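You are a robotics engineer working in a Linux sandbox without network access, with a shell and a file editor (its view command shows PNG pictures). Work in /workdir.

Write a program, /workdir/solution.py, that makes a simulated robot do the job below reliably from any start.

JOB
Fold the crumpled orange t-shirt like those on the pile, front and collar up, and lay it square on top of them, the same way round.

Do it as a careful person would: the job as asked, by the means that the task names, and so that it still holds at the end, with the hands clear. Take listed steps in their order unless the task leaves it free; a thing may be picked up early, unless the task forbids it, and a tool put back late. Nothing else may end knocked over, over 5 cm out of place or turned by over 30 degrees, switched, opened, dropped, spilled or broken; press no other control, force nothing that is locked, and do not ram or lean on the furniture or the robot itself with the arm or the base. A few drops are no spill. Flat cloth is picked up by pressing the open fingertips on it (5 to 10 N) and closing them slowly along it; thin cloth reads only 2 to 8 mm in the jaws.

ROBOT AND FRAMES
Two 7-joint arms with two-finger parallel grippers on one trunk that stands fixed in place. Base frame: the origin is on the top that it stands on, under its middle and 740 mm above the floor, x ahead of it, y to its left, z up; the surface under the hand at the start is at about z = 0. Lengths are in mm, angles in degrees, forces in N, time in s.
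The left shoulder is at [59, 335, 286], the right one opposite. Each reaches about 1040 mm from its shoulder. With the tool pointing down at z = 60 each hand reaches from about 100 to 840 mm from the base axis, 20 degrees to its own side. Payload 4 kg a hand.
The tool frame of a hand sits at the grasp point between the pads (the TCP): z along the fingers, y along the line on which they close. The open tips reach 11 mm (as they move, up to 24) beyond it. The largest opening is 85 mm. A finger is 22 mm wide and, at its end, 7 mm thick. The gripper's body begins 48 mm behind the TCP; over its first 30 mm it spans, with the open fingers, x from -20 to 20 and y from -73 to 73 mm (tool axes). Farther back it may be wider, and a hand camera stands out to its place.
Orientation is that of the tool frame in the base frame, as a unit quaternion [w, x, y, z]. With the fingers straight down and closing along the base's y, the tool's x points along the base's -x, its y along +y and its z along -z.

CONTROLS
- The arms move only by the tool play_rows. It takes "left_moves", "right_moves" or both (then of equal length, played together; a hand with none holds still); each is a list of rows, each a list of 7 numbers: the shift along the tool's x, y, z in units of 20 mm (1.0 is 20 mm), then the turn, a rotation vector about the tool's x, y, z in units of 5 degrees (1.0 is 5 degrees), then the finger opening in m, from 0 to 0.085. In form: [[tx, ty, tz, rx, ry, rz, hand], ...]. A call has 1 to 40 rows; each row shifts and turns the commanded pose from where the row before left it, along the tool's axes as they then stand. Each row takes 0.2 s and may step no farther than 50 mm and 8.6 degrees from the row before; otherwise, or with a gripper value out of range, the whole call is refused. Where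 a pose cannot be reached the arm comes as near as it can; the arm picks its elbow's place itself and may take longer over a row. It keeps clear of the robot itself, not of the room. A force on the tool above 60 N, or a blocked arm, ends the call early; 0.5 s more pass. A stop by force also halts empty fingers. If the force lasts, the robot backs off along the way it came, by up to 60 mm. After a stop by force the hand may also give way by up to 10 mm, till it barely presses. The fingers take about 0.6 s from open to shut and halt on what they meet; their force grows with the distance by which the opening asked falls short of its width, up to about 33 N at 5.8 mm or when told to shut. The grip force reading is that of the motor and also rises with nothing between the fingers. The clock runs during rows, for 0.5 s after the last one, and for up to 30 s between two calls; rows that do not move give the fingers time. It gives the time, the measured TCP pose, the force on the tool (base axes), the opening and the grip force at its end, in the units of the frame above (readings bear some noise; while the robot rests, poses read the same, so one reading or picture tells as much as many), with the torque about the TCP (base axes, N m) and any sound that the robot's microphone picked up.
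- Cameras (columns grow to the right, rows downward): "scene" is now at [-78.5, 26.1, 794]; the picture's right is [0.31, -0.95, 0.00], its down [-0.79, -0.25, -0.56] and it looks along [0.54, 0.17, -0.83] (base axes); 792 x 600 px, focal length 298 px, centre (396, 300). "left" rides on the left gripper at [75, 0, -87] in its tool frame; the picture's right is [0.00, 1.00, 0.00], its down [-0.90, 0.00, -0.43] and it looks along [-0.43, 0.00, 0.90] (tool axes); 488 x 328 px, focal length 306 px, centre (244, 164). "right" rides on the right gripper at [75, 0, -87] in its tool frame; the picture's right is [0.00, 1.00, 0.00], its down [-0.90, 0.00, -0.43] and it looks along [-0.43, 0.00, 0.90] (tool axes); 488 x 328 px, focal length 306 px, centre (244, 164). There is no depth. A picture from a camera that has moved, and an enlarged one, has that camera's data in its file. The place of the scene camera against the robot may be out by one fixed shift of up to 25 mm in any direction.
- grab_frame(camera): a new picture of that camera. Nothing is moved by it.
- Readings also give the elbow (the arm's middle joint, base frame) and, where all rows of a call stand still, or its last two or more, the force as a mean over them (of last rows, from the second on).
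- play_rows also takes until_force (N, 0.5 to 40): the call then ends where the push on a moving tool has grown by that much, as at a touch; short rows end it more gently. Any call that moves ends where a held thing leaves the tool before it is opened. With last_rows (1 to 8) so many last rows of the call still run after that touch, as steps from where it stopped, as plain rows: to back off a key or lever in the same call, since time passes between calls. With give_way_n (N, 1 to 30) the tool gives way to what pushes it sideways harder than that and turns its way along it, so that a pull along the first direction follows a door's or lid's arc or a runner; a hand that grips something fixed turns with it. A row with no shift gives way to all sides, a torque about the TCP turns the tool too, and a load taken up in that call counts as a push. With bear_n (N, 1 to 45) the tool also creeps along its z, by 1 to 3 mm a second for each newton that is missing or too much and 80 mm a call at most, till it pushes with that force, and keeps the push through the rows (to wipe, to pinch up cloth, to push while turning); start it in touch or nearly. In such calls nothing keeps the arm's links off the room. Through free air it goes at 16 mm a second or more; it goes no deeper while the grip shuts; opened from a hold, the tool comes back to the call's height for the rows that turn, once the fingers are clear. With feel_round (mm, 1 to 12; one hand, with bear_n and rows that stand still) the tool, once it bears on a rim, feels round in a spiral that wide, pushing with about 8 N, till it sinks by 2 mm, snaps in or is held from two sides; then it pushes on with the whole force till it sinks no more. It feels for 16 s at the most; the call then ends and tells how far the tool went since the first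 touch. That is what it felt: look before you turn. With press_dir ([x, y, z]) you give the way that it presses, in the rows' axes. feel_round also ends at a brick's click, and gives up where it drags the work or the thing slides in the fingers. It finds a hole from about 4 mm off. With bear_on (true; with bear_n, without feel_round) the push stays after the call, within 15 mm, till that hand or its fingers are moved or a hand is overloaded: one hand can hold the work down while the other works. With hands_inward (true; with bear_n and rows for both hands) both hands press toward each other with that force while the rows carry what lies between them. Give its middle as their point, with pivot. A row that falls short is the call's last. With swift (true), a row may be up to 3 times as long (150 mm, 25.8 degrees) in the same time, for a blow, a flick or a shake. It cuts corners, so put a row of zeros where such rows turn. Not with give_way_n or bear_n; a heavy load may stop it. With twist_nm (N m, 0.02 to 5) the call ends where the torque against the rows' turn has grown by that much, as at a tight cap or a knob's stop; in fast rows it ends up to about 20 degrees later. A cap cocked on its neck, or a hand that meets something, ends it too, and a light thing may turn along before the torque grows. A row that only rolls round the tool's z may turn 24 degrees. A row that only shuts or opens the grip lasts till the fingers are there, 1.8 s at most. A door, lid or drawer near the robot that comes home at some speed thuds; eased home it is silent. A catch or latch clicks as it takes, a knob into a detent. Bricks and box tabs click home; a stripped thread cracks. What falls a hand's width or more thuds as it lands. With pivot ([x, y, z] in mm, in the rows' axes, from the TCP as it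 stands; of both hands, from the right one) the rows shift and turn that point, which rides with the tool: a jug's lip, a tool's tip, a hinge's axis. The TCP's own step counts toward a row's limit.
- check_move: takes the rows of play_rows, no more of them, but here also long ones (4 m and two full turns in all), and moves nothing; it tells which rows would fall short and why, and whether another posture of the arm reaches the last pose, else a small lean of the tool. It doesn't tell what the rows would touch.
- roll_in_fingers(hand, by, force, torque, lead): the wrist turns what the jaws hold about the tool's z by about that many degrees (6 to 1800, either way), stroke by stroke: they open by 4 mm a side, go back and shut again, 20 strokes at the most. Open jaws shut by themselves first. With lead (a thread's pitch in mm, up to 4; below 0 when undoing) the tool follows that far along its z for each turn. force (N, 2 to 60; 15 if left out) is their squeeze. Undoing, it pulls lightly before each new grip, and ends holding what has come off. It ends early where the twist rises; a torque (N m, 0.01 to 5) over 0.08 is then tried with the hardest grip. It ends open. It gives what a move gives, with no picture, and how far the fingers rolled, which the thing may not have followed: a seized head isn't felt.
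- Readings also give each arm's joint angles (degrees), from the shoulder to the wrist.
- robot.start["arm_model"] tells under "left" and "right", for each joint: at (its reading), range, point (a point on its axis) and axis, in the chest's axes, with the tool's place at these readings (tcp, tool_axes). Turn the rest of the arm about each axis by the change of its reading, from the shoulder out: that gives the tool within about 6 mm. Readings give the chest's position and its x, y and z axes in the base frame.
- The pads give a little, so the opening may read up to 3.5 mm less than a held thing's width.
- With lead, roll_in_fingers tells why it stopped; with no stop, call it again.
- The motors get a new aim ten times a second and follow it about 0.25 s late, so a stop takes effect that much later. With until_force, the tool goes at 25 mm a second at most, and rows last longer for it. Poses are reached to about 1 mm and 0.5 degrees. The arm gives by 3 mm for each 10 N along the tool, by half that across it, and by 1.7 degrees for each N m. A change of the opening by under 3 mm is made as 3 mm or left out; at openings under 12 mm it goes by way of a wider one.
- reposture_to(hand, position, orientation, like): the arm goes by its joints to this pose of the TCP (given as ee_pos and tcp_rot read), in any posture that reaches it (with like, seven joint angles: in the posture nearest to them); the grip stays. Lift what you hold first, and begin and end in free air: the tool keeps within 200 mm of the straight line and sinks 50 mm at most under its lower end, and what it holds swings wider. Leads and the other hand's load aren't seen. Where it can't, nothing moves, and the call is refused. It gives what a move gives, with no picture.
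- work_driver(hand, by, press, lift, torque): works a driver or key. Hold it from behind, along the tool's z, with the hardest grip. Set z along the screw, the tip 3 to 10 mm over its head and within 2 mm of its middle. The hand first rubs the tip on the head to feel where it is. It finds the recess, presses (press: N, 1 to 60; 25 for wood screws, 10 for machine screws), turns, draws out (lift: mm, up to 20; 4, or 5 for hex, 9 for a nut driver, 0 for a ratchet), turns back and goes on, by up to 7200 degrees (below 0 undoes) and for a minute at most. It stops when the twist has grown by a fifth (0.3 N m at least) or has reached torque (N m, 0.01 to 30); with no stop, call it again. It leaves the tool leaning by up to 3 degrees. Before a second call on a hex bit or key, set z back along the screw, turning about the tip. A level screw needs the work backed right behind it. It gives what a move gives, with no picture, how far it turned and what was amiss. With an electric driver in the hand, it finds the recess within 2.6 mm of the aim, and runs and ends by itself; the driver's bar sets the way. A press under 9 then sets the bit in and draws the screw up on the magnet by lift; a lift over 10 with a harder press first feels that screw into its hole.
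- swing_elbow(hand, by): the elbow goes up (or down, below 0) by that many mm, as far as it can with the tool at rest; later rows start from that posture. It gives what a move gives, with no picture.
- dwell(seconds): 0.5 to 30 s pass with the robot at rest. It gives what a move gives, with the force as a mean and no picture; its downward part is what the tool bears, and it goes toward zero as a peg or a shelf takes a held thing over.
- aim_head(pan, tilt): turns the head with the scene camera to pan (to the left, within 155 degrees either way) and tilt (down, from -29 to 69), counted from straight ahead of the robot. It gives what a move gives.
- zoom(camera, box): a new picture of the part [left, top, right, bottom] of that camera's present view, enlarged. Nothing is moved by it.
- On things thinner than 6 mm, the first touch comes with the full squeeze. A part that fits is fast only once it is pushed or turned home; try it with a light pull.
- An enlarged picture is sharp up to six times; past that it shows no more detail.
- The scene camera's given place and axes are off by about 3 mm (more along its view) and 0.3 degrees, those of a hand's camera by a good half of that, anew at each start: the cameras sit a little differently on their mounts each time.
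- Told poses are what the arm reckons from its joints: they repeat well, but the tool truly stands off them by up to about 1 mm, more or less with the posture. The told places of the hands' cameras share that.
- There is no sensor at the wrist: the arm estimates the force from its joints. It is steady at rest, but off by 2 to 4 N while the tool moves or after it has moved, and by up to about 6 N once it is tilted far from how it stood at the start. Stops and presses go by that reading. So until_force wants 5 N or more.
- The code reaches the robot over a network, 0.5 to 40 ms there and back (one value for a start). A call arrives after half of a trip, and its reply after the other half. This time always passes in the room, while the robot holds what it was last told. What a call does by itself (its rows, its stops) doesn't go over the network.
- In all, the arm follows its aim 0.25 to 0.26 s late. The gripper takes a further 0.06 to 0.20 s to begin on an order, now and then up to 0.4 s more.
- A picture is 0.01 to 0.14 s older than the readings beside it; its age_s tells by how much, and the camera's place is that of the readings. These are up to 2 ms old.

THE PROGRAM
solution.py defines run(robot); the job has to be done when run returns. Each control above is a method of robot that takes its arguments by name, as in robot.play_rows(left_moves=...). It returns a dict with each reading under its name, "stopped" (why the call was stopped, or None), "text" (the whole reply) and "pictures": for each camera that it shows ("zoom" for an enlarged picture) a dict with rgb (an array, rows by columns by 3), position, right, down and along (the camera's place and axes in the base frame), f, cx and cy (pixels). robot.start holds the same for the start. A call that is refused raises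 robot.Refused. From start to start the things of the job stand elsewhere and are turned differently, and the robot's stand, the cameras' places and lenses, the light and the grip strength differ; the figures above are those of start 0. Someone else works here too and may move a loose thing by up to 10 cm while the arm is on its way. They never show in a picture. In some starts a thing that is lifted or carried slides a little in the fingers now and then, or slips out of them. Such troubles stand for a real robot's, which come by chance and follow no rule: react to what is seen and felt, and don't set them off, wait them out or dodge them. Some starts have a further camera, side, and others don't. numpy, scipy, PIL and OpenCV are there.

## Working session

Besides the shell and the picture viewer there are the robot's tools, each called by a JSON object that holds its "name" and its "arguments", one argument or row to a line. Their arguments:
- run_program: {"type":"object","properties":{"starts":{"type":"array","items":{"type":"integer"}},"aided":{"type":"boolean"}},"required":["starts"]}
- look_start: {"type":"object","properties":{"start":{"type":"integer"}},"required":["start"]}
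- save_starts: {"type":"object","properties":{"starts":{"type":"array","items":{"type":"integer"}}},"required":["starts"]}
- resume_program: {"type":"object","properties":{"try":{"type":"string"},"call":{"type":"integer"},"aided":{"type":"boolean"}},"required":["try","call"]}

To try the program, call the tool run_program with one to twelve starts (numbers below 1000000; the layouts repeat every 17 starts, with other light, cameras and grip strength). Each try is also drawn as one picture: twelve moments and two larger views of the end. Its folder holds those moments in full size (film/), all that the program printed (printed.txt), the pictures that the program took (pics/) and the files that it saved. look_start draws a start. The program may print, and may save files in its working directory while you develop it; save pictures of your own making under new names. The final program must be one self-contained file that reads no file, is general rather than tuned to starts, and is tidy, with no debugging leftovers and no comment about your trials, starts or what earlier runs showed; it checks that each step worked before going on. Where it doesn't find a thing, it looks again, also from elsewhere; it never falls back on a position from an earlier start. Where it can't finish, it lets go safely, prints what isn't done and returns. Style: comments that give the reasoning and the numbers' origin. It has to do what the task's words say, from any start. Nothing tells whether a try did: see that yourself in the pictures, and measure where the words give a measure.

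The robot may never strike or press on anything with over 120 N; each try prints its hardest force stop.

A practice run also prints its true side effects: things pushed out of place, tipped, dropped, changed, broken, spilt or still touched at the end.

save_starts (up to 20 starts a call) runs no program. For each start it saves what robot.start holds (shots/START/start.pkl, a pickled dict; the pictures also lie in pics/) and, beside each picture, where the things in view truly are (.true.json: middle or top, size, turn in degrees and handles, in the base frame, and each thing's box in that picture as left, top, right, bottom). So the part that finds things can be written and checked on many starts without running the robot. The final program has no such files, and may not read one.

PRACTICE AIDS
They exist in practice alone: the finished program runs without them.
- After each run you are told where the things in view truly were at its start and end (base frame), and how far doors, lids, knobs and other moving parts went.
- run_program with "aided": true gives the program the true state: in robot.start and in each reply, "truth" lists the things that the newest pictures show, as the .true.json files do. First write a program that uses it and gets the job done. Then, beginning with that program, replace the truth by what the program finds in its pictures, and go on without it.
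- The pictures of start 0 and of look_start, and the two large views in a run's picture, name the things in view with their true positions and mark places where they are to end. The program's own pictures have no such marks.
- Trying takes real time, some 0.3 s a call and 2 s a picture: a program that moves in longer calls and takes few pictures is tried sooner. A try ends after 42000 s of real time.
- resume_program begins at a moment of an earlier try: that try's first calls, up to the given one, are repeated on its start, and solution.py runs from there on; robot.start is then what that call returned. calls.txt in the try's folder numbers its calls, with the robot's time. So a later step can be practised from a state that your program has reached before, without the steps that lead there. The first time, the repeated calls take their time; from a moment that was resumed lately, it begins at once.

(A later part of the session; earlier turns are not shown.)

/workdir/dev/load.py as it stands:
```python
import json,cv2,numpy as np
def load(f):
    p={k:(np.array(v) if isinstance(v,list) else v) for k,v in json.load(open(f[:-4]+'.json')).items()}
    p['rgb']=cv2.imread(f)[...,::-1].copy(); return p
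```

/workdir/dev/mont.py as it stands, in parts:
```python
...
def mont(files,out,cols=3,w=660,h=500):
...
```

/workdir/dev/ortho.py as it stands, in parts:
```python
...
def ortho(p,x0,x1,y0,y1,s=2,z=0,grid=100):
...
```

```bash
cd /workdir && cat dev/dbg.py dev/sum.sh dev/t9.py dev/kin.py dev/t8.py dev/fake.py
```

```text
# ---- dev only
import builtins, time, pickle, zlib, base64, inspect
_log = open('log.txt', 'w'); _t0 = time.time(); _c = [time.process_time(), 0]
def print(*a, **k): builtins.print(*a, file=_log, flush=True)
np.set_printoptions(precision=0, suppress=True, linewidth=200)
class Spy:
    def __init__(s, r): s.r = r; s.start = r.start; s.Refused = r.Refused; s.last = {}
    def __getattr__(s, n):
        def f(**k):
            cpu = time.process_time() - _c[0]; r = getattr(s.r, n)(**k); _c[1] += 1
            if n in ('grab_frame', 'zoom'):
                T = r.get('truth', []) or []
                t = [t for t in T if t['name'] == 'small t-shirt']
                print(f"#{_c[1]} pic {k['camera']} cpu{cpu:.1f}", *([] if not t else ['own', np.array(t[0]['own_corners'], int).tolist(), 'neck', t[0]['neck'], 'open', t[0]['lies_open'], 'top', t[0]['top_z']]))
                for t in T:
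                    key = t['name'] + str(t['centre'][2] > 20)
                    if t['name'] != 'small t-shirt' and (key not in s.last or length(np.subtract(s.last[key], t['centre'])) > 2):
                        s.last[key] = t['centre']; print('   thing', {a: b for a, b in t.items() if a != 'box'})
            elif 't' in r:
                rows = len(k.get('left_moves') or k.get('right_moves') or [])
                who = [x.function for x in inspect.stack(0)[1:6] if x.function not in ('play', 'move', 'travel', '<lambda>')][0]
                print(f"#{_c[1]} [{time.time()-_t0:.0f}s t={r['t']} cpu{cpu:.1f}] {who}{rows} {(r['stopped'] or '')[:120]}", ' | '.join(
                    f"{[round(x) for x in r[h+'_ee_pos']]} F{[round(x) for x in r[h+'_contact_force']]} o{r[h+'_opening']} g{round(r[h+'_finger_force'])} q{[round(x) for x in r.get(h+'_joint angles',[])]}" for h in HANDS).replace(', ', ','))
            _c[0] = time.process_time()
            return r
        return f
def _dump(job):
    R = job.room
    d = dict(job={k: v for k, v in vars(job).items() if k not in ('hands', 'room', 'pile', 'layout')}, pile=vars(job.pile), pose=job.hands.arms.pose,
             layout={k: v for k, v in vars(job.layout).items() if k not in ('room', 'pile')}, room={k: getattr(R, k) for k in ('corners', 'walls', 'things', 'blind')})
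    open(f'state_{_c[1]}.txt', 'w').write(base64.b64encode(zlib.compress(pickle.dumps(d))).decode())
def _restore(job, text):
    d = pickle.loads(zlib.decompress(base64.b64decode(text))); vars(job).update(d['job'])
    R = job.room = job.hands.room = object.__new__(Room); vars(R).update(d['room']); R.top = filled(R.corners); R.to_edge = distance_to(~R.top) - distance_to(R.top)
    R.outlines = [cv2.convexHull(o.astype(np.float32))[:, 0].astype(float) for o in outlines(R.things, 2500)]
    R.to_things = distance_to(np.any([R.blind] + [filled(o) for o in R.outlines], 0)); job.hands.arms.walls = R.walls
    job.pile = Pile(**d['pile']); L = job.layout = object.__new__(Layout); vars(L).update(d['layout'], room=R, pile=job.pile)
_step = Job.step
def _logged_step(job):
    _dump(job); print(f'== step after call {_c[1]}', 'things', [(o.mean(0), round(area(o) / 100)) for o in job.room.outlines]); return _step(job)
Job.step = _logged_step
_survey = Job.survey
def _logged_survey(job):
    if 'STATE' in globals(): _c[1] = STATE_CALL; return _restore(job, STATE)
    _survey(job); print('pile', vars(job.pile), 'layout', {k: v for k, v in vars(job.layout).items() if k not in ('room', 'pile')})
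Job.survey = _logged_survey
_perform = Hands.perform
def _logged_perform(self, shirt, options, **k):
    print('-- do', [f.function for f in inspect.stack(0)[1:4] if f.function not in ('do', 'step', '_logged_step')], 'rating', round(min(rate(self.room, o)[0] for o in options), 1), k)
    return _perform(self, shirt, options, **k)
Hands.perform = _logged_perform
_aim = Hands.aim
def _logged_aim(self, hand, grip, shirt):
    g = _aim(self, hand, grip, shirt); print('   aim', hand, g, 'moved', round(dot(g[:2] - grip[:2], inward_of(grip)[0]))); return g
Hands.aim = _logged_aim
_find = Hands.find_shirt
def _logged_find(self, points, height=4):
    n = _c[1]; s = _find(self, points, height)
    open(f'shirt_{_c[1]}.txt', 'w').write(' '.join(f'{x:.0f}' for x in s.outline[::2].ravel()))
    if height > 20 or (s.shows_print and area(s.outline) < 50000):
        for h in HANDS:
            v = self.view(h); sl = (at(s.outline, height) - v.eye) @ v.axes.T; uv = v.centre + v.focal * sl[:, :2] / sl[:, 2:]
            b = np.clip(np.r_[uv.min(0) - 25, uv.max(0) + 25], 0, (488, 328, 488, 328))
            if b[2] - b[0] > 40 and b[3] - b[1] > 40: self.robot.zoom(camera=h, box=[int(x) for x in b])
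    return s
Hands.find_shirt = _logged_find
_run = run
def run(robot):
    try: _run(Spy(robot))
    except Exception:
        import traceback; print(traceback.format_exc()); raise
#!/bin/bash
for d in /workdir/runs/$1_start*; do echo "#### $d"; grep -v -E "^#|^   (aim|thing)|^== step" $d/log.txt | sed 's/np.float64//g; s/array//g' | cut -c1-${2:-170} | uniq -c | sed 's/^ *1 //'; tail -1 $d/log.txt | cut -c1-60; done
from off import *
import pickle
from kin import Arm
S, g = build('[a-c]'); np.set_printoptions(precision=0, suppress=True, linewidth=250)
k = sys.argv[1]; h = sys.argv[2]; lo, hi = int(sys.argv[3]), int(sys.argv[4])
st = pickle.load(open(f'../shots/{k.split("start")[1]}/start.pkl', 'rb')); A = Arm(st, h)
for l in open(f'../runs/{k}/log.txt'):
    m = re.match(r'#(\d+) \[.*?\] (\w+)', l)
    if not m or not lo <= int(m[1]) <= hi: continue
    q = np.array(eval(re.findall(r'q(\[.*?\])', l)[h == 'right']), float)
    out = A.fk(q); p, R = out[0], out[1]
    w = p - 310 * R[:, 2]; line = w - S.SHOULDER[h]; reach = S.length(line); r = S.length(line[:2])
    rise = np.arctan2(line[2], r) + np.arccos((421**2 + reach**2 - 314**2) / (2 * 421 * reach)); e = S.SHOULDER[h] + 421 * np.r_[line[:2] / r * np.cos(rise), np.sin(rise)]
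    sg = -1 if h == 'left' else 1
    er = S.SHOULDER[h] + 421 * np.r_[S.unit(sg * q[0]) * np.sin(np.radians(q[1])), np.cos(np.radians(q[1]))]
    print(m[1], m[2].ljust(11), q, 'tcp', p, 'whead', round(float(S.bearing(line))), 'r', round(r), 'bend', round(90 - np.degrees(rise)), 'elbow', e, 'real', er, 'off', round(float(S.length(e - er))), 'v', round((e[1]-e[0])/2**.5), round((er[1]-er[0])/2**.5))
import numpy as np
from scipy.spatial.transform import Rotation as Rot
def rodr(a, t):
    K = np.array([[0, -a[2], a[1]], [a[2], 0, -a[0]], [-a[1], a[0], 0]])
    return np.eye(3) + np.sin(t) * K + (1 - np.cos(t)) * K @ K
class Arm:
    def __init__(s, start, h):
        m = start['arm_model'][h]; c = np.array(start['chest position'])
        s.q0 = np.array(m['at']); s.lim = np.array(m['range'])
        s.pt = np.array(m['point']) + c; s.ax = np.array(m['axis']); s.ax /= np.linalg.norm(s.ax, axis=1)[:, None]
        s.tcp = np.array(m['tcp']) + c; s.R = np.array(m['tool_axes']).T
    def fk(s, q):
        R = np.eye(3); t = np.zeros(3); P = []; A = []
        for i in range(7):
            P.append(R @ s.pt[i] + t); A.append(R @ s.ax[i])
            r = rodr(s.ax[i], np.radians(q[i] - s.q0[i]))
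            t = t + R @ (s.pt[i] - r @ s.pt[i]); R = R @ r
        return R @ s.tcp + t, R @ s.R, np.array(P), np.array(A)
    def ik(s, p, Q, q, it=60, pull=0.3):
        q = np.array(q, float)
        for k in range(it):
            x, R, P, A = s.fk(q)
            e = np.r_[(p - x) / 300, Rot.from_matrix(Q @ R.T).as_rotvec()]
            J = np.vstack([np.cross(A, x - P).T / 300, A.T])
            Ji = J.T @ np.linalg.inv(J @ J.T + 1e-3 * np.eye(6))
            g = np.zeros(7); g[2] = -np.radians(q[2]) * pull
            d = Ji @ e + (np.eye(7) - Ji @ J) @ g * (k < it - 10)
            d *= min(1, .3 / (np.abs(d).max() + 1e-9))
            q = np.clip(q + np.degrees(d), s.lim[:, 0], s.lim[:, 1])
        x, R, P, A = s.fk(q)
        return q, np.linalg.norm(p - x), np.degrees(Rot.from_matrix(Q @ R.T).magnitude()), P
"""whole program on a kinematic robot with scripted silhouettes"""
from off import *
from fake import Fake
import time, inspect
S, g = build('[a-i]'); np.set_printoptions(precision=0, suppress=True, linewidth=250)
k = int(sys.argv[1]); faceup = len(sys.argv) > 2
fr = {0: (655, 484, 46), 14: (619, 448, 46), 2: (129, -555, -89), 9: (79, -505, -89)}[k]
V = sweep_views(S, f'../runs/018_start{k}'); R = S.Room(V)
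W = dict(pile=np.array(fr, float), shirt=S.Shirt(V, R, 20).outline, pr=None, z=4)
PR = np.array([(-35, -90), (35, -90), (0, -10)], float)
def hook(pic):
    im = np.full((328, 488, 3), (150, 140, 125), 'u1')
    rays = S.at(np.moveaxis(np.indices((328, 488))[::-1], 0, -1) - (243.5, 163.5), 306) @ np.array([pic['right'], pic['down'], pic['along']])
    def draw(poly, z, c):
        xy = pic['position'][:2] - rays[..., :2] * (pic['position'][2] - z) / np.minimum(rays[..., 2:], -1)
        im[S.look_up(S.filled(poly), xy)] = c
    if k in (2, 9): draw(max(R.outlines, key=S.area), 20, (110, 130, 145))
    draw(S.to_world(W['pile'], S.box(92, -110, 110)), 38, (50, 90, 50)); draw(S.to_world(W['pile'], PR), 42, (200, 200, 200))
    draw(W['shirt'], W['z'], (170, 110, 40))
    if W['pr'] is not None: draw(W['pr'], W['z'], (200, 200, 200))
    return im
robot = Fake(k); robot.hook = hook
sweep = S.Hands.sweep
def sw(self): sweep(self); return V
S.Hands.sweep = sw
FULL = np.r_[S.HALF_OUTLINE, S.HALF_OUTLINE[-2:0:-1] * (-1, 1)]
perform = S.Hands.perform; rate = g['rate']; plan = S.Arms.plan; worst = []
def pl(self, *a, **kw):
    r = plan(self, *a, **kw); worst.append(round(float(r[1]), 1)); return r
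S.Arms.plan = pl
def pf(self, shirt, options, **kw):
    global faceup
    names = [f.function for f in inspect.stack()[1:5]]; job = inspect.stack()[1].frame.f_locals['self']; L = job.layout
    t = robot.r['t']; c = time.process_time(); print('   look strains', worst); worst.clear()
    rs = [rate(self.room, o)[0] for o in options]
    ch = perform(self, shirt, options, **kw); name = [n for n in names if n != 'do'][0]
    print(name, 'rating', round(min(rs), 1), 'plans', worst, 't', t, '->', robot.r['t'], 'cpu', round(time.process_time() - c, 1), {h: round(float(S.length(p[4:6]))) for h, p in self.arms.pose.items()}); worst.clear()
    W['pr'] = None
    if name == 'drag':
        h = list(options[ch])[0]; n = 290 if 'drag_heap' in names else 470
        W['shirt'] = S.to_world(L.drags[h], np.array([(0, -20), (70, 120), (80, n - 70), (-50, n), (-80, n - 150), (-50, 80)]))
    elif name == 'spread':
        W['shirt'] = S.to_world(L.spread, np.array([(-205, -15), (0, 50), (205, -15), (170, 150), (100, 310), (10, 290), (-170, 130)] if kw['span'] == 380 else [(-235, -10), (235, -10), (230, 60), (160, 70), (160, 305), (-160, 300), (-160, 70), (-230, 60)]))
    elif name in ('lay_flat', 'turn_over'):
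        W['shirt'] = S.to_world(L.flat, FULL)
        if name == 'turn_over': faceup = False
        if faceup: W['pr'] = S.to_world(L.flat, PR + (0, 330))
    elif name == 'fold_side':
        loc = S.to_local(job.frame, S.border(W['shirt'], 5)); s = 1 if loc[:, 0].max() > 120 else -1; loc[:, 0] = s * np.minimum(s * loc[:, 0], 92); W['shirt'] = S.to_world(job.frame, loc)
    elif name == 'halve':
        if len(list(options[0].values())[0]) == 2: W['shirt'] = W['shirt'] + (options[0]['left'][1] - options[0]['left'][0])[:2]
        else: W['shirt'] = S.to_world(job.frame, S.box(92, 0, 215)); W['pr'] = S.to_world(S.moved(job.frame, 0, 108, 180), PR); W['z'] = 8
    elif name == 'stack':
        W['shirt'] = S.to_world(W['pile'], S.box(92, -108, 108)); W['pr'] = S.to_world(W['pile'], PR); W['z'] = 50
    return ch
S.Hands.perform = pf
push = S.Hands.push
def pu(self, pile, shift):
    push(self, pile, shift); print('push', shift, worst, robot.r['t']); worst.clear(); d = S.turned(shift, W['pile'][2]); W['pile'][:2] += d
    if W['z'] > 30: W['shirt'] = W['shirt'] + d; W['pr'] = W['pr'] + d
S.Hands.push = pu
S.run(robot); print('end', robot.r['t'], time.process_time())
"""kinematic stand-in for the robot"""
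import numpy as np, pickle
from scipy.spatial.transform import Rotation as Rot
class Fake:
    class Refused(Exception): pass
    def __init__(s, k):
        s.start = pickle.load(open(f'/workdir/shots/{k}/start.pkl', 'rb')); s.r = {a: b for a, b in s.start.items() if a not in ('pictures', 'arm_model')}; s.hook = None
    def get(s, h):
        q = s.r[h + '_tcp_rot']; return np.array(s.r[h + '_ee_pos'], float), Rot.from_quat([*q[1:], q[0]])
    def put(s, h, p, R):
        q = R.as_quat(); s.r = dict(s.r); s.r[h + '_ee_pos'] = p.tolist(); s.r[h + '_tcp_rot'] = [q[3], *q[:3]]
    def play_rows(s, **k):
        for h in ('left', 'right'):
            rows = k.get(h + '_moves')
            if rows is None: continue
            n = len(rows); assert n <= 40; p, R = s.get(h)
            for r in rows:
                r = np.array(r)
                if np.linalg.norm(r[:3]) * 20 > 50 or np.linalg.norm(r[3:6]) * 5 > 8.6: raise s.Refused(f'row too long {r}')
                p = p + R.apply(r[:3] * 20); R = R * Rot.from_rotvec(r[3:6] * 5, degrees=True)
            s.put(h, p, R); s.r[h + '_opening'] = max(r[6] * 1000, 2.); s.r[h + '_finger_force'] = 33.
        s.r['t'] = round(s.r['t'] + n * .2 + .5, 1); return s.r
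    def reposture_to(s, hand, position, orientation, like):
        s.put(hand, np.array(position), Rot.from_quat([*orientation[1:], orientation[0]])); s.r['t'] += 7.5; s.r[hand + '_joint angles'] = like; return s.r
    def dwell(s, seconds): s.r = dict(s.r); s.r['t'] += seconds; return s.r
    def grab_frame(s, camera):
        p, R = s.get(camera); M = R.as_matrix()
        pic = dict(position=p + M @ [75, 0, -87], right=M[:, 1], down=M @ [-.9017, 0, -.4323], along=M @ [-.4323, 0, .9017], f=306., cx=244., cy=164., rgb=np.zeros((328, 488, 3), 'u1'))
        if s.hook: pic['rgb'] = s.hook(pic)
        return dict(s.r, pictures={camera: pic})
```

```bash
cd /workdir && dev/sum.sh 019 150; cat dev/t3.py dev/off.py dev/mont.py; ls runs/019_start6 runs/019_start6/pics | head -80
```

```text
#### /workdir/runs/019_start0
pile {'frame': ([654., 483.,  47.]), 'size': ([181., 221.]), 'top': 36.0} layout {'side': 1, 'shift': ([0., 0.]), 'flat': ([140.,  19., 310.]), 'drags
-- do ['drag', 'drag_heap', 'unfold'] rating 0.1 {'step': 42, 'hang': 1}
-- do ['drag', 'unfold'] rating 1.1 {'step': 42, 'hang': 1}
-- do ['spread', 'unfold'] rating 0.2 {'hang': 1, 'span': 380}
hem (([479., 190.,  61.]), (148.54990797228925)) [491. 192.  59.] 166.14734 False
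-- do ['lay_flat'] rating 3.1 {'step': 30, 'hang': 1, 'span': 296}
trouble: a move ended early: stopped in row 10 (left hand): the arm was blocked (forearm on something outside); the commanded pose is now the measured
     11 trouble: a move ended early: stopped in row 1 (left hand): the arm was blocked (forearm on something outside); the commanded pose is now the measured 
Not done: the shirt is not folded and on the pile.
Not done: the shirt is not folded and on the pile.
#### /workdir/runs/019_start14
pile {'frame': ([616., 445.,  47.]), 'size': ([180., 218.]), 'top': 42.0} layout {'side': 1, 'shift': ([0., 0.]), 'flat': ([140.,  19., 310.]), 'drags
-- do ['drag', 'drag_heap', 'unfold'] rating 0.1 {'step': 42, 'hang': 1}
-- do ['drag', 'unfold'] rating 0.1 {'step': 42, 'hang': 1}
-- do ['spread', 'unfold'] rating 0.5 {'hang': 1, 'span': 380}
-- do ['spread', 'unfold'] rating 0.3 {'hang': 1, 'span': 470}
trouble: a move ended early: stopped in row 9 (left hand): the arm was blocked (upper arm on something outside); the commanded pose is now the measure
     11 trouble: a move ended early: stopped in row 2 (left hand): the arm was blocked (upper arm on something outside); the commanded pose is now the measure
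Not done: the shirt is not folded and on the pile.
Not done: the shirt is not folded and on the pile.
#### /workdir/runs/019_start19
pile {'frame': ([ 124., -554.,  -89.]), 'size': ([183., 222.]), 'top': 34.0} layout {'side': -1, 'shift': ([  0., 120.]), 'flat': ([441., 110., 160.])
-- do ['drag', 'drag_heap', 'unfold'] rating 0.1 {'step': 42, 'hang': 1}
-- do ['drag', 'unfold'] rating 0.1 {'step': 42, 'hang': 1}
-- do ['spread', 'unfold'] rating 0.7 {'hang': 1, 'span': 380}
-- do ['spread', 'unfold'] rating 1.4 {'hang': 1, 'span': 470}
hem (([ 457., -115.,  123.]), (146.97818268910595)) [ 460. -114.  122.] 118.53413 False
-- do ['lay_flat'] rating 0.5 {'step': 30, 'hang': 1, 'span': 296}
hem (([441., 134., 158.]), (151.348683449056)) [443. 131. 159.] 5.9 True
-- do ['turn_over'] rating 2.8 {'step': 30, 'hang': 1, 'span': 335}
hem (([427.,  93., 167.]), (153.78933415974933)) [427.  99. 166.] 5.9 False
-- do ['lay_flat'] rating 0.5 {'step': 30, 'hang': 1, 'span': 296}
hem (([439., 107., 160.]), (153.620656632269)) [438. 108. 160.] 8.29535 False
-- do ['fold_side'] rating 2.0 {'step': 25}
squared [ 400. -106.  162.] [249. 421.] 26.597784220029723 False
side 1 [435. 106. 160.] 7.0937967 [74. 75. 82. 84. 86. 87. 87. 85. 85. 85. 85. 83.]
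-- do ['fold_side', 'fold'] rating 0.1 {'step': 25}
squared [359. -90. 162.] [171. 425.] 14.117810872967084 False
-- do ['halve', 'fold'] rating 0.5 {'step': 32}
trouble: a move ended early: a hand fell short
squared [383.   9. 161.] [195. 214.] 21.20246101725195 True
side 1 [366. 132. 160.] 206.1749 [21. 23. 45. 50. 43. 37. 34. 31. 31. 31. 31. 31.]
side -1 [485.  86. 158.] 211.66342 [ 19.  24.  28.  39.  41.  45.  39. -11. -11. -11. -11. -11.]
-- do ['drag', 'drag_heap', 'unfold'] rating 0.1 {'step': 42, 'hang': 1}
-- do ['drag', 'unfold'] rating 0.1 {'step': 42, 'hang': 1}
-- do ['spread', 'unfold'] rating 0.6 {'hang': 1, 'span': 380}
      2 -- do ['spread', 'unfold'] rating 1.4 {'hang': 1, 'span': 470}
hem (([ 413., -118.,  128.]), (155.19811912149925)) [ 417. -115.  129.] 126.34342 False
-- do ['lay_flat'] rating 0.5 {'step': 30, 'hang': 1, 'span': 296}
Not done: the shirt is not folded and on the pile.
Not done: the shirt is not folded and on the pile.
#### /workdir/runs/019_start2
pile {'frame': ([ 128., -553.,  -90.]), 'size': ([182., 220.]), 'top': 32.0} layout {'side': -1, 'shift': ([  0., 120.]), 'flat': ([441., 110., 160.])
-- do ['drag', 'drag_heap', 'unfold'] rating 0.1 {'step': 42, 'hang': 1}
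-- do ['drag', 'unfold'] rating 0.1 {'step': 42, 'hang': 1}
-- do ['spread', 'unfold'] rating 0.6 {'hang': 1, 'span': 380}
-- do ['spread', 'unfold'] rating 1.6 {'hang': 1, 'span': 470}
hem (([ 198.,  -77., -151.]), (144.17299858987184)) [ 176.  -62. -160.] 62.31939 False
-- do ['lay_flat'] rating 0.6 {'step': 30, 'hang': 1, 'span': 296}
hem (([447., 114., 157.]), (151.99224989852073)) [459. 110. 158.] 53.5907 False
-- do ['lay_flat'] rating 0.5 {'step': 30, 'hang': 1, 'span': 296}
hem (([441., 105., 158.]), (156.98281341594117)) [442. 108. 160.] 52.0907 False
-- do ['lay_flat'] rating 0.6 {'step': 30, 'hang': 1, 'span': 296}
hem (([443., 113., 160.]), (157.15418402171107)) [440. 114. 163.] 61.0 False
-- do ['spread', 'unfold'] rating 1.6 {'hang': 1, 'span': 470}
-- do ['drag', 'drag_heap', 'unfold'] rating 0.1 {'step': 42, 'hang': 1}
-- do ['drag', 'unfold'] rating 0.1 {'step': 42, 'hang': 1}
-- do ['spread', 'unfold'] rating 0.6 {'hang': 1, 'span': 380}
      2 trouble: a move ended early: a hand fell short
-- do ['drag', 'drag_heap', 'unfold'] rating 0.1 {'step': 42, 'hang': 1}
-- do ['drag', 'unfold'] rating 0.1 {'step': 42, 'hang': 1}
-- do ['spread', 'unfold'] rating 1.1 {'hang': 1, 'span': 380}
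trouble: a move ended early: a hand fell short
-- do ['drag', 'drag_heap', 'unfold'] rating 0.1 {'step': 42, 'hang': 1}
Not done: the shirt is not folded and on the pile.
Not done: the shirt is not folded and on the pile.
#### /workdir/runs/019_start21
pile {'frame': ([654., 483.,  47.]), 'size': ([181., 221.]), 'top': 36.0} layout {'side': 1, 'shift': ([0., 0.]), 'flat': ([140.,  19., 310.]), 'drags
-- do ['drag', 'drag_heap', 'unfold'] rating 0.1 {'step': 42, 'hang': 1}
-- do ['drag', 'unfold'] rating 0.8 {'step': 42, 'hang': 1}
-- do ['spread', 'unfold'] rating 0.2 {'hang': 1, 'span': 380}
      2 -- do ['spread', 'unfold'] rating 0.2 {'hang': 1, 'span': 470}
hem (([460., 212.,  61.]), (152.01000660678181)) [467. 210.  62.] 138.94342 False
-- do ['lay_flat'] rating 3.1 {'step': 30, 'hang': 1, 'span': 296}
trouble: a move ended early: stopped in row 7 (left hand): the arm was blocked (forearm on something outside); the commanded pose is now the measured 
trouble: a move ended early: stopped in row 3 (left hand): the arm was blocked (forearm on something outside); the commanded pose is now the measured 
      2 trouble: a move ended early: stopped in row 2 (left hand): the arm was blocked (forearm on something outside); the commanded pose is now the measured 
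      6 trouble: a move ended early: stopped in row 2 (left hand): the arm was blocked (upper arm on something outside); the commanded pose is now the measure
Not done: the shirt is not folded and on the pile.
Not done: the shirt is not folded and on the pile.
#### /workdir/runs/019_start29
pile {'frame': ([655., 478.,  47.]), 'size': ([179., 215.]), 'top': 42.0} layout {'side': 1, 'shift': ([0., 0.]), 'flat': ([140.,  19., 310.]), 'drags
-- do ['drag', 'drag_heap', 'unfold'] rating 0.1 {'step': 42, 'hang': 1}
-- do ['drag', 'unfold'] rating 0.8 {'step': 42, 'hang': 1}
trouble: a move ended early: stopped in row 13 (left hand): the arm was blocked (upper arm on something outside); the commanded pose is now the measur
      9 trouble: a move ended early: stopped in row 2 (left hand): the arm was blocked (upper arm on something outside); the commanded pose is now the measure
trouble: a move ended early: stopped in row 3 (left hand): the arm was blocked (upper arm on something outside); the commanded pose is now the measure
      3 trouble: a move ended early: stopped in row 2 (left hand): the arm was blocked (upper arm on something outside); the commanded pose is now the measure
Not done: the shirt is not folded and on the pile.
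Not done: the shirt is not folded and on the pile.
#### /workdir/runs/019_start3
pile {'frame': ([657., 481.,  48.]), 'size': ([180., 221.]), 'top': 34.0} layout {'side': 1, 'shift': ([0., 0.]), 'flat': ([140.,  19., 310.]), 'drags
-- do ['drag', 'drag_heap', 'unfold'] rating 0.1 {'step': 42, 'hang': 1}
-- do ['drag', 'unfold'] rating 0.9 {'step': 42, 'hang': 1}
-- do ['spread', 'unfold'] rating 0.2 {'hang': 1, 'span': 380}
      2 -- do ['spread', 'unfold'] rating 0.2 {'hang': 1, 'span': 470}
-- do ['drag', 'drag_heap', 'unfold'] rating 0.1 {'step': 42, 'hang': 1}
-- do ['drag', 'unfold'] rating 0.8 {'step': 42, 'hang': 1}
-- do ['spread', 'unfold'] rating 0.2 {'hang': 1, 'span': 380}
-- do ['spread', 'unfold'] rating 0.2 {'hang': 1, 'span': 470}
trouble: a move ended early: stopped in row 12 (left hand): the arm was blocked (upper arm on something outside); the commanded pose is now the measur
trouble: a move ended early: stopped in row 1 (left hand): the arm was blocked (upper arm on something outside); the commanded pose is now the measure
-- do ['spread', 'unfold'] rating 0.2 {'hang': 1, 'span': 470}
-- do ['drag', 'drag_heap', 'unfold'] rating 0.1 {'step': 42, 'hang': 1}
-- do ['drag', 'unfold'] rating 0.2 {'step': 42, 'hang': 1}
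-- do ['spread', 'unfold'] rating 0.2 {'hang': 1, 'span': 380}
trouble: a move ended early: a hand fell short
while letting go: a move ended early: a hand fell short
trouble: a move ended early: a hand fell short
while letting go: a move ended early: stopped in row 1 (left hand): the arm was blocked (arm near the other arm); the commanded pose is now the measur
Not done: the shirt is not folded and on the pile.
Not done: the shirt is not folded and on the pile.
#### /workdir/runs/019_start5
pile {'frame': ([657., 482.,  47.]), 'size': ([181., 220.]), 'top': 34.0} layout {'side': 1, 'shift': ([0., 0.]), 'flat': ([140.,  19., 310.]), 'drags
-- do ['drag', 'drag_heap', 'unfold'] rating 0.1 {'step': 42, 'hang': 1}
-- do ['drag', 'unfold'] rating 0.8 {'step': 42, 'hang': 1}
-- do ['spread', 'unfold'] rating 0.2 {'hang': 1, 'span': 380}
-- do ['spread', 'unfold'] rating 0.2 {'hang': 1, 'span': 470}
-- do ['spread', 'unfold'] rating 0.1 {'hang': 1, 'span': 470}
-- do ['drag', 'drag_heap', 'unfold'] rating 0.3 {'step': 42, 'hang': 1}
-- do ['drag', 'unfold'] rating 0.8 {'step': 42, 'hang': 1}
-- do ['spread', 'unfold'] rating 0.2 {'hang': 1, 'span': 380}
-- do ['spread', 'unfold'] rating 0.1 {'hang': 1, 'span': 470}
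-- do ['spread', 'unfold'] rating 0.2 {'hang': 1, 'span': 470}
-- do ['drag', 'drag_heap', 'unfold'] rating 0.2 {'step': 42, 'hang': 1}
-- do ['drag', 'unfold'] rating 0.8 {'step': 42, 'hang': 1}
-- do ['spread', 'unfold'] rating 0.2 {'hang': 1, 'span': 380}
-- do ['spread', 'unfold'] rating 0.2 {'hang': 1, 'span': 470}
hem (([450., 451., 155.]), (132.34212113605184)) [472. 437. 152.] 155.80777 False
-- do ['lay_flat'] rating 154.5 {'step': 30, 'hang': 1, 'span': 296}
trouble: the hands cannot reach
hem (([451., 449., 154.]), (132.509190419979)) [471. 437. 152.] 160.20157 False
-- do ['lay_flat'] rating 152.0 {'step': 30, 'hang': 1, 'span': 296}
trouble: the hands cannot reach
Not done: the shirt is not folded and on the pile.
Not done: the shirt is not folded and on the pile.
#### /workdir/runs/019_start6
pile {'frame': ([655., 479.,  47.]), 'size': ([180., 218.]), 'top': 42.0} layout {'side': 1, 'shift': ([0., 0.]), 'flat': ([140.,  19., 310.]), 'drags
-- do ['drag', 'drag_heap', 'unfold'] rating 0.2 {'step': 42, 'hang': 1}
-- do ['drag', 'unfold'] rating 0.9 {'step': 42, 'hang': 1}
-- do ['spread', 'unfold'] rating 0.2 {'hang': 1, 'span': 380}
trouble: a move ended early: stopped in row 17 (right hand): the held thing left the tool; the commanded pose is now the measured one
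-- do ['drag', 'drag_heap', 'unfold'] rating 0.2 {'step': 42, 'hang': 1}
trouble: the shirt is not where it was seen
-- do ['drag', 'drag_heap', 'unfold'] rating 0.2 {'step': 42, 'hang': 1}
-- do ['drag', 'unfold'] rating 0.8 {'step': 42, 'hang': 1}
-- do ['spread', 'unfold'] rating 0.2 {'hang': 1, 'span': 380}
-- do ['spread', 'unfold'] rating 0.1 {'hang': 1, 'span': 470}
-- do ['spread', 'unfold'] rating 0.2 {'hang': 1, 'span': 470}
-- do ['drag', 'drag_heap', 'unfold'] rating 0.2 {'step': 42, 'hang': 1}
trouble: a move was refused: row 1 steps farther than a row can; nothing moved
-- do ['drag', 'drag_heap', 'unfold'] rating 0.2 {'step': 42, 'hang': 1}
trouble: a hand holds no cloth
-- do ['drag', 'drag_heap', 'unfold'] rating 0.2 {'step': 42, 'hang': 1}
-- do ['drag', 'unfold'] rating 0.4 {'step': 42, 'hang': 1}
-- do ['spread', 'unfold'] rating 0.2 {'hang': 1, 'span': 380}
-- do ['spread', 'unfold'] rating 0.2 {'hang': 1, 'span': 470}
hem (([267., 127., -16.]), (142.52310122609785)) [252. 129. -16.] 69.52559 False
-- do ['lay_flat'] rating 3.3 {'step': 30, 'hang': 1, 'span': 296}
Not done: the shirt is not folded and on the pile.
Not done: the shirt is not folded and on the pile.
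#### /workdir/runs/019_start9
pile {'frame': ([  78., -505.,  -88.]), 'size': ([181., 218.]), 'top': 34.0} layout {'side': -1, 'shift': ([  0., 200.]), 'flat': ([ 420., -261.,   34
-- do ['drag', 'drag_heap', 'unfold'] rating 0.6 {'step': 42, 'hang': 1}
-- do ['drag', 'unfold'] rating 0.7 {'step': 42, 'hang': 1}
-- do ['spread', 'unfold'] rating 0.5 {'hang': 1, 'span': 380}
-- do ['spread', 'unfold'] rating 3.9 {'hang': 1, 'span': 470}
hem (([356., 124., 171.]), (147.9541980410104)) [361. 128. 170.] 125.18683 False
-- do ['lay_flat'] rating 0.7 {'step': 30, 'hang': 1, 'span': 296}
hem (([ 422., -259.,   33.]), (149.96756567911385)) [ 428. -261.   34.] 9.692249 True
-- do ['turn_over'] rating 2.0 {'step': 30, 'hang': 1, 'span': 335}
hem (([ 434., -254.,   37.]), (144.70988637352022)) [ 438. -253.   37.] 11.3876 False
-- do ['fold_side'] rating 0.7 {'step': 25}
squared [ 278. -109.   36.] [228. 415.] 29.474469188294506 False
side 1 [ 440. -246.   39.] 5.7399993 [64. 67. 72. 74. 74. 75. 76. 74. 73. 74. 74. 74.]
side -1 [ 376. -297.   40.] 24.493328 [76. 75. 75. 74. 73. 73. 73. 71. 69. 61. 50. 38.]
-- do ['drag', 'drag_heap', 'unfold'] rating 0.1 {'step': 42, 'hang': 1}
-- do ['drag', 'unfold'] rating 0.7 {'step': 42, 'hang': 1}
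      2 trouble: a move ended early: a hand fell short
-- do ['spread', 'unfold'] rating 0.6 {'hang': 1, 'span': 380}
trouble: a move ended early: a hand fell short
-- do ['drag', 'drag_heap', 'unfold'] rating 0.1 {'step': 42, 'hang': 1}
-- do ['drag', 'unfold'] rating 0.2 {'step': 42, 'hang': 1}
-- do ['spread', 'unfold'] rating 0.5 {'hang': 1, 'span': 380}
trouble: a move ended early: a hand fell short
-- do ['drag', 'drag_heap', 'unfold'] rating 0.1 {'step': 42, 'hang': 1}
Not done: the shirt is not folded and on the pile.
Not done: the shirt is not folded and on the pile.
from load import load; from ortho import ortho; import cv2, numpy as np, glob, sys
from mont import mont
x0,x1,y0,y1=map(int,sys.argv[1].split(',')); cols=int(sys.argv[2])
ims=[]
for f in sys.argv[3:]:
    im=ortho(load(f),x0,x1,y0,y1,max(x1-x0,y1-y0)/(1950/cols),6,100)[...,::-1].copy(); cv2.putText(im,'/'.join(f.split('/')[-3::2]),(30,28),0,.5,(0,255,255)); ims.append(im)
mont(ims,'m.png',cols,ims[0].shape[1],ims[0].shape[0])
import sys, glob, json, numpy as np, cv2, re, importlib
sys.path.insert(0, '/workdir/dev')
from load import load
from mont import mont
def build(*parts):
    src = ''.join(open(f).read() for p in parts for f in sorted(glob.glob(f'/workdir/dev/src/{p}_*.py')))
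    g = {}; exec(compile(src, 'sol', 'exec'), g); import types; return types.SimpleNamespace(**g), g
def sweep_views(S, d):
    fs = sorted(f for f in glob.glob(d + '/pics/*.png') if '000_' not in f); out = []
    P = ((-50, 420, 510, 35), (0, 420, 510, 35), (45, 420, 510, 35), (45, 290, 450, 10), (0, 290, 450, 10), (-60, 290, 450, 10))
    for i, f in enumerate(fs):
        hd, r, z, lean = P[i // 2]
        poses = {h: S.pose(S.around(h, hd, r), z, hd, S.unit(hd) * lean, 85) for h in S.HANDS}
        out.append(S.View(load(f), 'left' if 'left' in f else 'right', poses))
    return out
def show(a):
    "plan -> x up, y left"
    return np.ascontiguousarray(np.swapaxes(a, 0, 1)[::-1, ::-1])
import sys,cv2,numpy as np,os
def mont(files,out,cols=3,w=660,h=500):
    rows=(len(files)+cols-1)//cols
    M=np.zeros((rows*h,cols*w,3),np.uint8)
    for i,f in enumerate(files):
        im=cv2.imread(f) if isinstance(f,str) else f
        s=min(w/im.shape[1],h/im.shape[0]); im=cv2.resize(im,None,fx=s,fy=s,interpolation=cv2.INTER_AREA if s<1 else cv2.INTER_CUBIC)[:h,:w].copy()
        if isinstance(f,str): cv2.putText(im,os.path.basename(f),(4,16),0,.5,(0,255,255),1)
        M[i//cols*h:i//cols*h+im.shape[0],i%cols*w:i%cols*w+im.shape[1]]=im
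    cv2.imwrite(out,M)
if __name__=='__main__':
    c=int(sys.argv[1]); w=int(sys.argv[2])
    mont(sys.argv[3:],'/workdir/dev/m.png',c,w,int(w*.76))
runs/019_start6:
calls.txt
film
film.png
log.txt
pics
printed.txt
shirt_110.txt
shirt_123.txt
shirt_135.txt
shirt_141.txt
shirt_151.txt
shirt_162.txt
shirt_171.txt
shirt_183.txt
shirt_194.txt
shirt_26.txt
shirt_38.txt
shirt_52.txt
shirt_69.txt
shirt_78.txt
shirt_89.txt
shirt_99.txt
solution.py
state_108.txt
state_120.txt
state_133.txt
state_139.txt
state_148.txt
state_159.txt
state_169.txt
state_181.txt
state_192.txt
state_24.txt
state_33.txt
state_50.txt
state_67.txt
state_73.txt
state_86.txt
state_97.txt

runs/019_start6/pics:
000_left.json
000_left.png
000_right.json
000_right.png
000_scene.json
000_scene.png
007_left.json
007_left.png
008_right.json
008_right.png
011_left.json
011_left.png
012_right.json
012_right.png
014_left.json
014_left.png
015_right.json
015_right.png
017_left.json
017_left.png
018_right.json
018_right.png
021_left.json
021_left.png
022_right.json
022_right.png
024_left.json
024_left.png
025_right.json
025_right.png
028_left.json
028_left.png
029_right.json
029_right.png
032_right.json
032_right.png
034_left.json
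034_left.png
```

```bash
cd /workdir && cat dev/ortho.py dev/load.py; sed -n 30,75p runs/019_start5/log.txt | cut -c1-260; cat runs/019_start5/calls.txt | sed -n 20,45p | cut -c1-150
```

```text
import numpy as np, cv2, pickle, json
def proj(p,P):
    d=np.asarray(P,float)-p['position']
    z=d@p['along']
    return np.stack([p['cx']+p['f']*(d@p['right'])/z, p['cy']+p['f']*(d@p['down'])/z],-1), z
def ortho(p,x0,x1,y0,y1,s=2,z=0,grid=100):
    xs=np.arange(x1,x0,-s); ys=np.arange(y1,y0,-s)
    X,Y=np.meshgrid(xs,ys,indexing='ij')
    uv,zz=proj(p,np.stack([X,Y,np.full(X.shape,z)],-1))
    uv[zz<10]=-1
    im=cv2.remap(p['rgb'],uv[...,0].astype('f')-.5,uv[...,1].astype('f')-.5,cv2.INTER_LINEAR)
    if grid:
        for x in range(int(np.ceil(x0/grid))*grid,x1,grid):
            r=int((x1-x)/s); im[r%len(im),::4]=(255,255,0); cv2.putText(im,str(x),(2,r),0,.4,(255,255,0))
        for y in range(int(np.ceil(y0/grid))*grid,y1,grid):
            c=int((y1-y)/s); im[::4,c%im.shape[1]]=(255,255,0); cv2.putText(im,str(y),(c,12),0,.4,(255,255,0))
    return im
if __name__=='__main__':
    o=[]
    for k in (0,2):
        s=pickle.load(open(f'shots/{k}/start.pkl','rb'))
        o.append(ortho(s['pictures']['scene'],-600,1100,-1000,1100,2))
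    cv2.imwrite('dev/o.png',np.hstack(o)[...,::-1])
import json,cv2,numpy as np
def load(f):
    p={k:(np.array(v) if isinstance(v,list) else v) for k,v in json.load(open(f[:-4]+'.json')).items()}
    p['rgb']=cv2.imread(f)[...,::-1].copy(); return p
#26 pic right cpu0.0 own [[331, 154, 1], [435, 187, 1], [327, 269, 1], [406, 183, 11]] neck [321.0, 220.0, 2.0] open 0.22 top 68.0
-- do ['drag', 'drag_heap', 'unfold'] rating 0.1 {'step': 42, 'hang': 1}
#27 [89s t=56.7 cpu0.2] approach11  [434,212,126] F[-1,0,-1] o60.4 g0 q[3,28,-21,111,16,45,-34] | [472,-219,364] F[1,0,0] o85.2 g0 q[41,6,30,91,-4,71,4]
#28 pic left cpu0.0 own [[331, 154, 1], [435, 187, 1], [327, 269, 1], [406, 183, 11]] neck [321.0, 220.0, 2.0] open 0.22 top 68.0
   aim left [435. 213.  12. 360.   0.   2.  60.] moved 0
#29 [104s t=58.1 cpu0.0] pinch4  [436,183,31] F[-1,3,5] o60.4 g1 q[13,39,-14,113,22,31,-44] | [472,-218,364] F[1,0,0] o85.2 g0 q[42,7,30,91,-4,71,4]
#30 [179s t=60.5 cpu0.0] pinch7  [436,212,37] F[-2,-2,12] o10.0 g41 q[8,38,-15,115,22,30,-40] | [472,-218,364] F[1,0,0] o85.2 g0 q[41,7,30,91,-4,71,4]
#31 [312s t=64.0 cpu0.0] carry15  [248,123,514] F[0,2,-1] o8.3 g34 q[7,-16,-29,82,-5,95,-7] | [472,-218,364] F[1,0,0] o85.2 g0 q[41,7,30,91,-4,71,4]
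#32 [413s t=67.8 cpu0.0] perform16  [403,532,39] F[-3,-2,13] o7.7 g30 q[-28,36,4,115,-4,29,-13] | [472,-218,364] F[1,0,0] o85.2 g0 q[41,7,30,91,-4,71,4]
#33 [452s t=69.7 cpu0.0] release7  [414,564,106] F[0,2,-1] o15.6 g0 q[-31,30,3,107,-2,42,-12] | [472,-218,364] F[1,0,0] o85.2 g0 q[41,7,30,91,-4,71,4]
== step after call 33 things [(array([666., 469.]), 394)]
#34 [461s t=72.7 cpu0.1] look_at11  [456,446,340] F[-2,2,-2] o85.2 g0 q[-31,23,-8,74,-10,95,7] | [269,172,502] F[-1,1,0] o85.2 g0 q[72,9,6,69,-2,69,2]
#35 pic right cpu0.0 own [[441, 474, 2], [450, 552, 2], [303, 393, 1], [414, 536, 32]] neck [314.0, 323.0, 14.0] open 0.28 top 57.0
#36 pic left cpu0.0 own [[441, 474, 2], [450, 552, 2], [303, 393, 1], [414, 536, 32]] neck [314.0, 323.0, 14.0] open 0.28 top 57.0
#37 [463s t=74.6 cpu0.1] look_at6  [302,440,340] F[0,1,0] o85.2 g0 q[-37,-25,-6,124,-7,56,9] | [254,177,497] F[-1,0,1] o85.2 g0 q[73,-1,4,92,0,40,0]
#38 pic left cpu0.0 own [[441, 474, 2], [450, 552, 2], [303, 393, 1], [414, 536, 32]] neck [314.0, 323.0, 14.0] open 0.28 top 57.0
#39 pic left cpu0.1 own [[441, 474, 2], [450, 552, 2], [303, 393, 1], [414, 536, 32]] neck [314.0, 323.0, 14.0] open 0.28 top 57.0
#40 pic left cpu0.0 own [[441, 474, 2], [450, 552, 2], [303, 393, 1], [414, 536, 32]] neck [314.0, 323.0, 14.0] open 0.28 top 57.0
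#41 pic right cpu0.0 own [[441, 474, 2], [450, 552, 2], [303, 393, 1], [414, 536, 32]] neck [314.0, 323.0, 14.0] open 0.28 top 57.0
#42 pic right cpu0.0 own [[441, 474, 2], [450, 552, 2], [303, 393, 1], [414, 536, 32]] neck [314.0, 323.0, 14.0] open 0.28 top 57.0
-- do ['drag', 'unfold'] rating 0.8 {'step': 42, 'hang': 1}
#43 [468s t=79.1 cpu0.0] approach16  [363,634,260] F[-2,-1,1] o85.2 g0 q[-45,19,0,92,0,69,0] | [296,348,120] F[0,2,2] o38.8 g0 q[73,65,20,33,-25,80,-104]
#44 pic right cpu0.0 own [[441, 474, 2], [450, 552, 2], [303, 393, 1], [414, 536, 32]] neck [314.0, 323.0, 14.0] open 0.28 top 57.0
   aim right [288. 342.   2. 317.  -4.   6.  39.] moved -10
#45 [476s t=80.5 cpu0.0] pinch4  [364,633,260] F[-1,-1,1] o85.2 g0 q[-45,19,0,92,0,69,0] | [276,326,26] F[0,1,3] o38.8 g0 q[76,65,19,50,-26,64,-100]
#46 [500s t=82.5 cpu0.0] pinch7  [363,633,260] F[-1,-1,1] o85.2 g0 q[-45,19,0,92,0,69,0] | [290,340,27] F[-4,-1,8] o2.4 g37 q[74,68,19,43,-26,67,-101]
#47 [555s t=86.1 cpu0.0] carry15  [364,633,260] F[-1,-1,1] o85.2 g0 q[-45,19,0,92,0,69,0] | [523,260,508] F[-3,1,0] o2.4 g36 q[66,34,31,41,-18,63,-108]
#48 [625s t=89.8 cpu0.0] perform16  [364,633,260] F[-1,-1,1] o85.2 g0 q[-45,19,0,92,0,69,0] | [154,56,34] F[-1,0,1] o2.4 g36 q[87,37,15,116,-19,28,-96]
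#49 [647s t=91.8 cpu0.0] release7  [364,633,260] F[-2,-1,1] o85.2 g0 q[-45,19,0,92,0,69,0] | [123,38,106] F[0,3,2] o16.3 g0 q[96,26,21,118,-14,38,-103]
== step after call 49 things [(array([680., 472.]), 383)]
#50 [649s t=94.2 cpu0.1] look_at9  [325,310,421] F[0,2,0] o85.2 g0 q[-37,-19,-6,107,-29,84,37] | [307,83,419] F[0,1,-1] o85.2 g0 q[89,24,40,60,-5,96,-128]
#51 pic right cpu0.0 own [[511, 263, 2], [432, 263, 2], [233, 158, 1], [379, 152, 6]] neck [183.0, 52.0, 2.0] open 0.36 top 51.0
-- do ['spread', 'unfold'] rating 0.2 {'hang': 1, 'span': 380}
#52 [652s t=97.5 cpu0.2] approach9  [484,253,121] F[-1,1,-2] o38.8 g0 q[-7,33,-24,103,15,49,39] | [154,70,121] F[-2,2,1] o38.8 g0 q[94,28,24,111,-15,42,-108]
#53 pic left cpu0.0 own [[511, 263, 2], [432, 263, 2], [233, 158, 1], [379, 152, 6]] neck [183.0, 52.0, 2.0] open 0.36 top 51.0
   thing {'name': 'shallow wash basket', 'centre': [-211.0, 83.0, 28.0], 'size': [240.0, 260.0, 55.0], 'yaw': 53.0, 'tilt': 0, 'foot_top_z': [0.0, 55.0]}
   aim left [485. 254.   2. -63.  -2.  -1.  39.] moved -2
#54 pic right cpu0.0 own [[511, 263, 2], [432, 263, 2], [233, 158, 1], [379, 152, 6]] neck [183.0, 52.0, 2.0] open 0.36 top 51.0
   aim right [152.  66.   2. 315.   1.   1.  39.] moved -4
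#55 [678s t=99.7 cpu0.0] pinch4  [503,263,25] F[-1,1,2] o38.8 g0 q[-4,44,-19,103,20,37,37] | [138,52,25] F[-2,0,4] o39.3 g0 q[91,38,16,120,-22,24,-103]
#56 [724s t=101.6 cpu0.0] pinch7  [488,255,26] F[2,0,6] o2.4 g40 q[-4,43,-19,107,20,34,35] | [150,65,27] F[-4,-2,6] o2.4 g37 q[89,38,16,116,-22,26,-102]
#57 [790s t=105.1 cpu0.0] carry15  [657,290,419] F[0,0,-2] o2.4 g38 q[-3,31,-18,48,12,87,27] | [452,-22,423] F[-1,2,-1] o2.4 g38 q[52,28,30,50,-14,105,-47]
#58 [893s t=109.8 cpu0.0] perform17  [366,491,36] F[-1,0,2] o2.4 g38 q[-36,34,-11,125,17,23,48] | [154,175,34] F[0,-2,1] o2.4 g37 q[92,47,20,92,-21,44,-80]
#59 [924s t=111.8 cpu0.0] release7  [336,510,106] F[-1,1,-1] o16.3 g0 q[-48,23,-18,124,12,35,57] | [124,195,103] F[0,0,-2] o16.3 g0 q[96,42,23,86,-18,55,-87]
== step after call 59 things [(array([687., 477.]), 410)]
#60 [933s t=115.3 cpu0.0] look_at10  [397,390,338] F[1,3,-2] o85.2 g0 q[-64,22,-42,90,-17,89,106] | [312,154,501] F[-1,-1,-1] o84.8 g0 q[88,16,26,59,6,81,-46]
20 34.8 s grab_frame
21 34.9 s grab_frame
22 42.4 s play_rows
23 42.5 s grab_frame
24 42.5 s grab_frame
25 53.6 s play_rows
26 53.6 s grab_frame
27 56.7 s play_rows
28 56.8 s grab_frame
29 58.1 s play_rows
30 60.5 s play_rows
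31 64.0 s play_rows
32 67.8 s play_rows
33 69.7 s play_rows
34 72.7 s play_rows
35 72.7 s grab_frame
36 72.8 s grab_frame
37 74.6 s play_rows
38 74.6 s grab_frame
39 74.7 s grab_frame
40 74.8 s zoom
41 74.8 s grab_frame
42 74.8 s zoom
43 79.1 s play_rows
44 79.1 s grab_frame
45 80.5 s play_rows
```

```bash
cd /workdir/dev && cat > steps.py <<'EOF'
"""steps.py try [cols] [first last]: the shirt before each step, seen from above"""
from off import *
from ortho import ortho
import os
d = '/workdir/runs/' + sys.argv[1]; cols = int(sys.argv[2]) if len(sys.argv) > 2 else 5
lo, hi = (int(sys.argv[3]), int(sys.argv[4])) if len(sys.argv) > 4 else (0, 99)
L = open(d + '/log.txt').read().split('== step after call ')[1:]
ims = []; W = min(1950 // cols, 640); SZ = int(os.environ.get('SZ', 640))
sh = sorted(int(re.findall(r'shirt_(\d+)', f)[0]) for f in glob.glob(d + '/shirt_*.txt'))
for i, blk in enumerate(L):
    if not lo <= i <= hi: continue
    c0 = int(blk.split()[0]); nxt = int(L[i + 1].split()[0]) if i + 1 < len(L) else 1e9
    s = [k for k in sh if c0 < k <= nxt]
    if not s: continue
    o = np.loadtxt(f'{d}/shirt_{s[0]}.txt').reshape(-1, 2); m = (o.max(0) + o.min(0)) / 2
    x0, x1, y0, y1 = int(m[0] - SZ / 2), int(m[0] - SZ / 2) + SZ, int(m[1] - SZ / 2), int(m[1] - SZ / 2) + SZ
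    best = None
    for n, cam in re.findall(r'#(\d+) pic (left|right)', blk):
        if int(n) > s[0]: break
        f = glob.glob(f'{d}/pics/{int(n) + 1:03d}_{cam}.png')
        if not f: continue
        im = ortho(load(f[0]), x0, x1, y0, y1, SZ / W, 4, 0).astype(int)
        sc = ((im[..., 2] < .45 * im[..., 0]) & (im[..., 0] > 40)).sum()
        if best is None or sc > 1.15 * best[0]: best = sc, im, n
    if best is None: continue
    im = np.clip(best[1][..., ::-1] * (200 / np.percentile(best[1], 97)), 0, 255).astype('u1').copy()
    px = lambda p: (int((y1 - p[1]) * W / SZ), int((x1 - p[0]) * W / SZ))
    for p in o[::3]: cv2.circle(im, px(p), 0, (255, 255, 0))
    t = re.search(r'own (\[\[.*?\]\]) neck (\[.*?\])', blk)
    if t:
        for k, p in enumerate(eval(t[1])): cv2.putText(im, str(k), (px(p)[0] - 4, px(p)[1] + 4), 0, .5, (255, 0, 0), 2)
        cv2.putText(im, 'N', (px(eval(t[2]))[0] - 4, px(eval(t[2]))[1] + 4), 0, .5, (255, 0, 0), 2)
    for g in re.findall(r'aim \w+ \[(.*?)\]', blk): cv2.circle(im, px([float(v) for v in g.split()]), 6, (0, 0, 255), 2)
    do = re.search(r"-- do \['(\w+)'.*", blk)
    cv2.putText(im, f"{i} #{best[2]} {do[1] if do else ''} {'T' if 'trouble' in blk else ''} @{m.astype(int).tolist()}", (4, 14), 0, .5, (0, 255, 255), 1)
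    ims.append(im)
mont(ims, '/workdir/dev/m.png', cols, W, W)
EOF
python3 steps.py 019_start5 5
```

```text
(no output)
```

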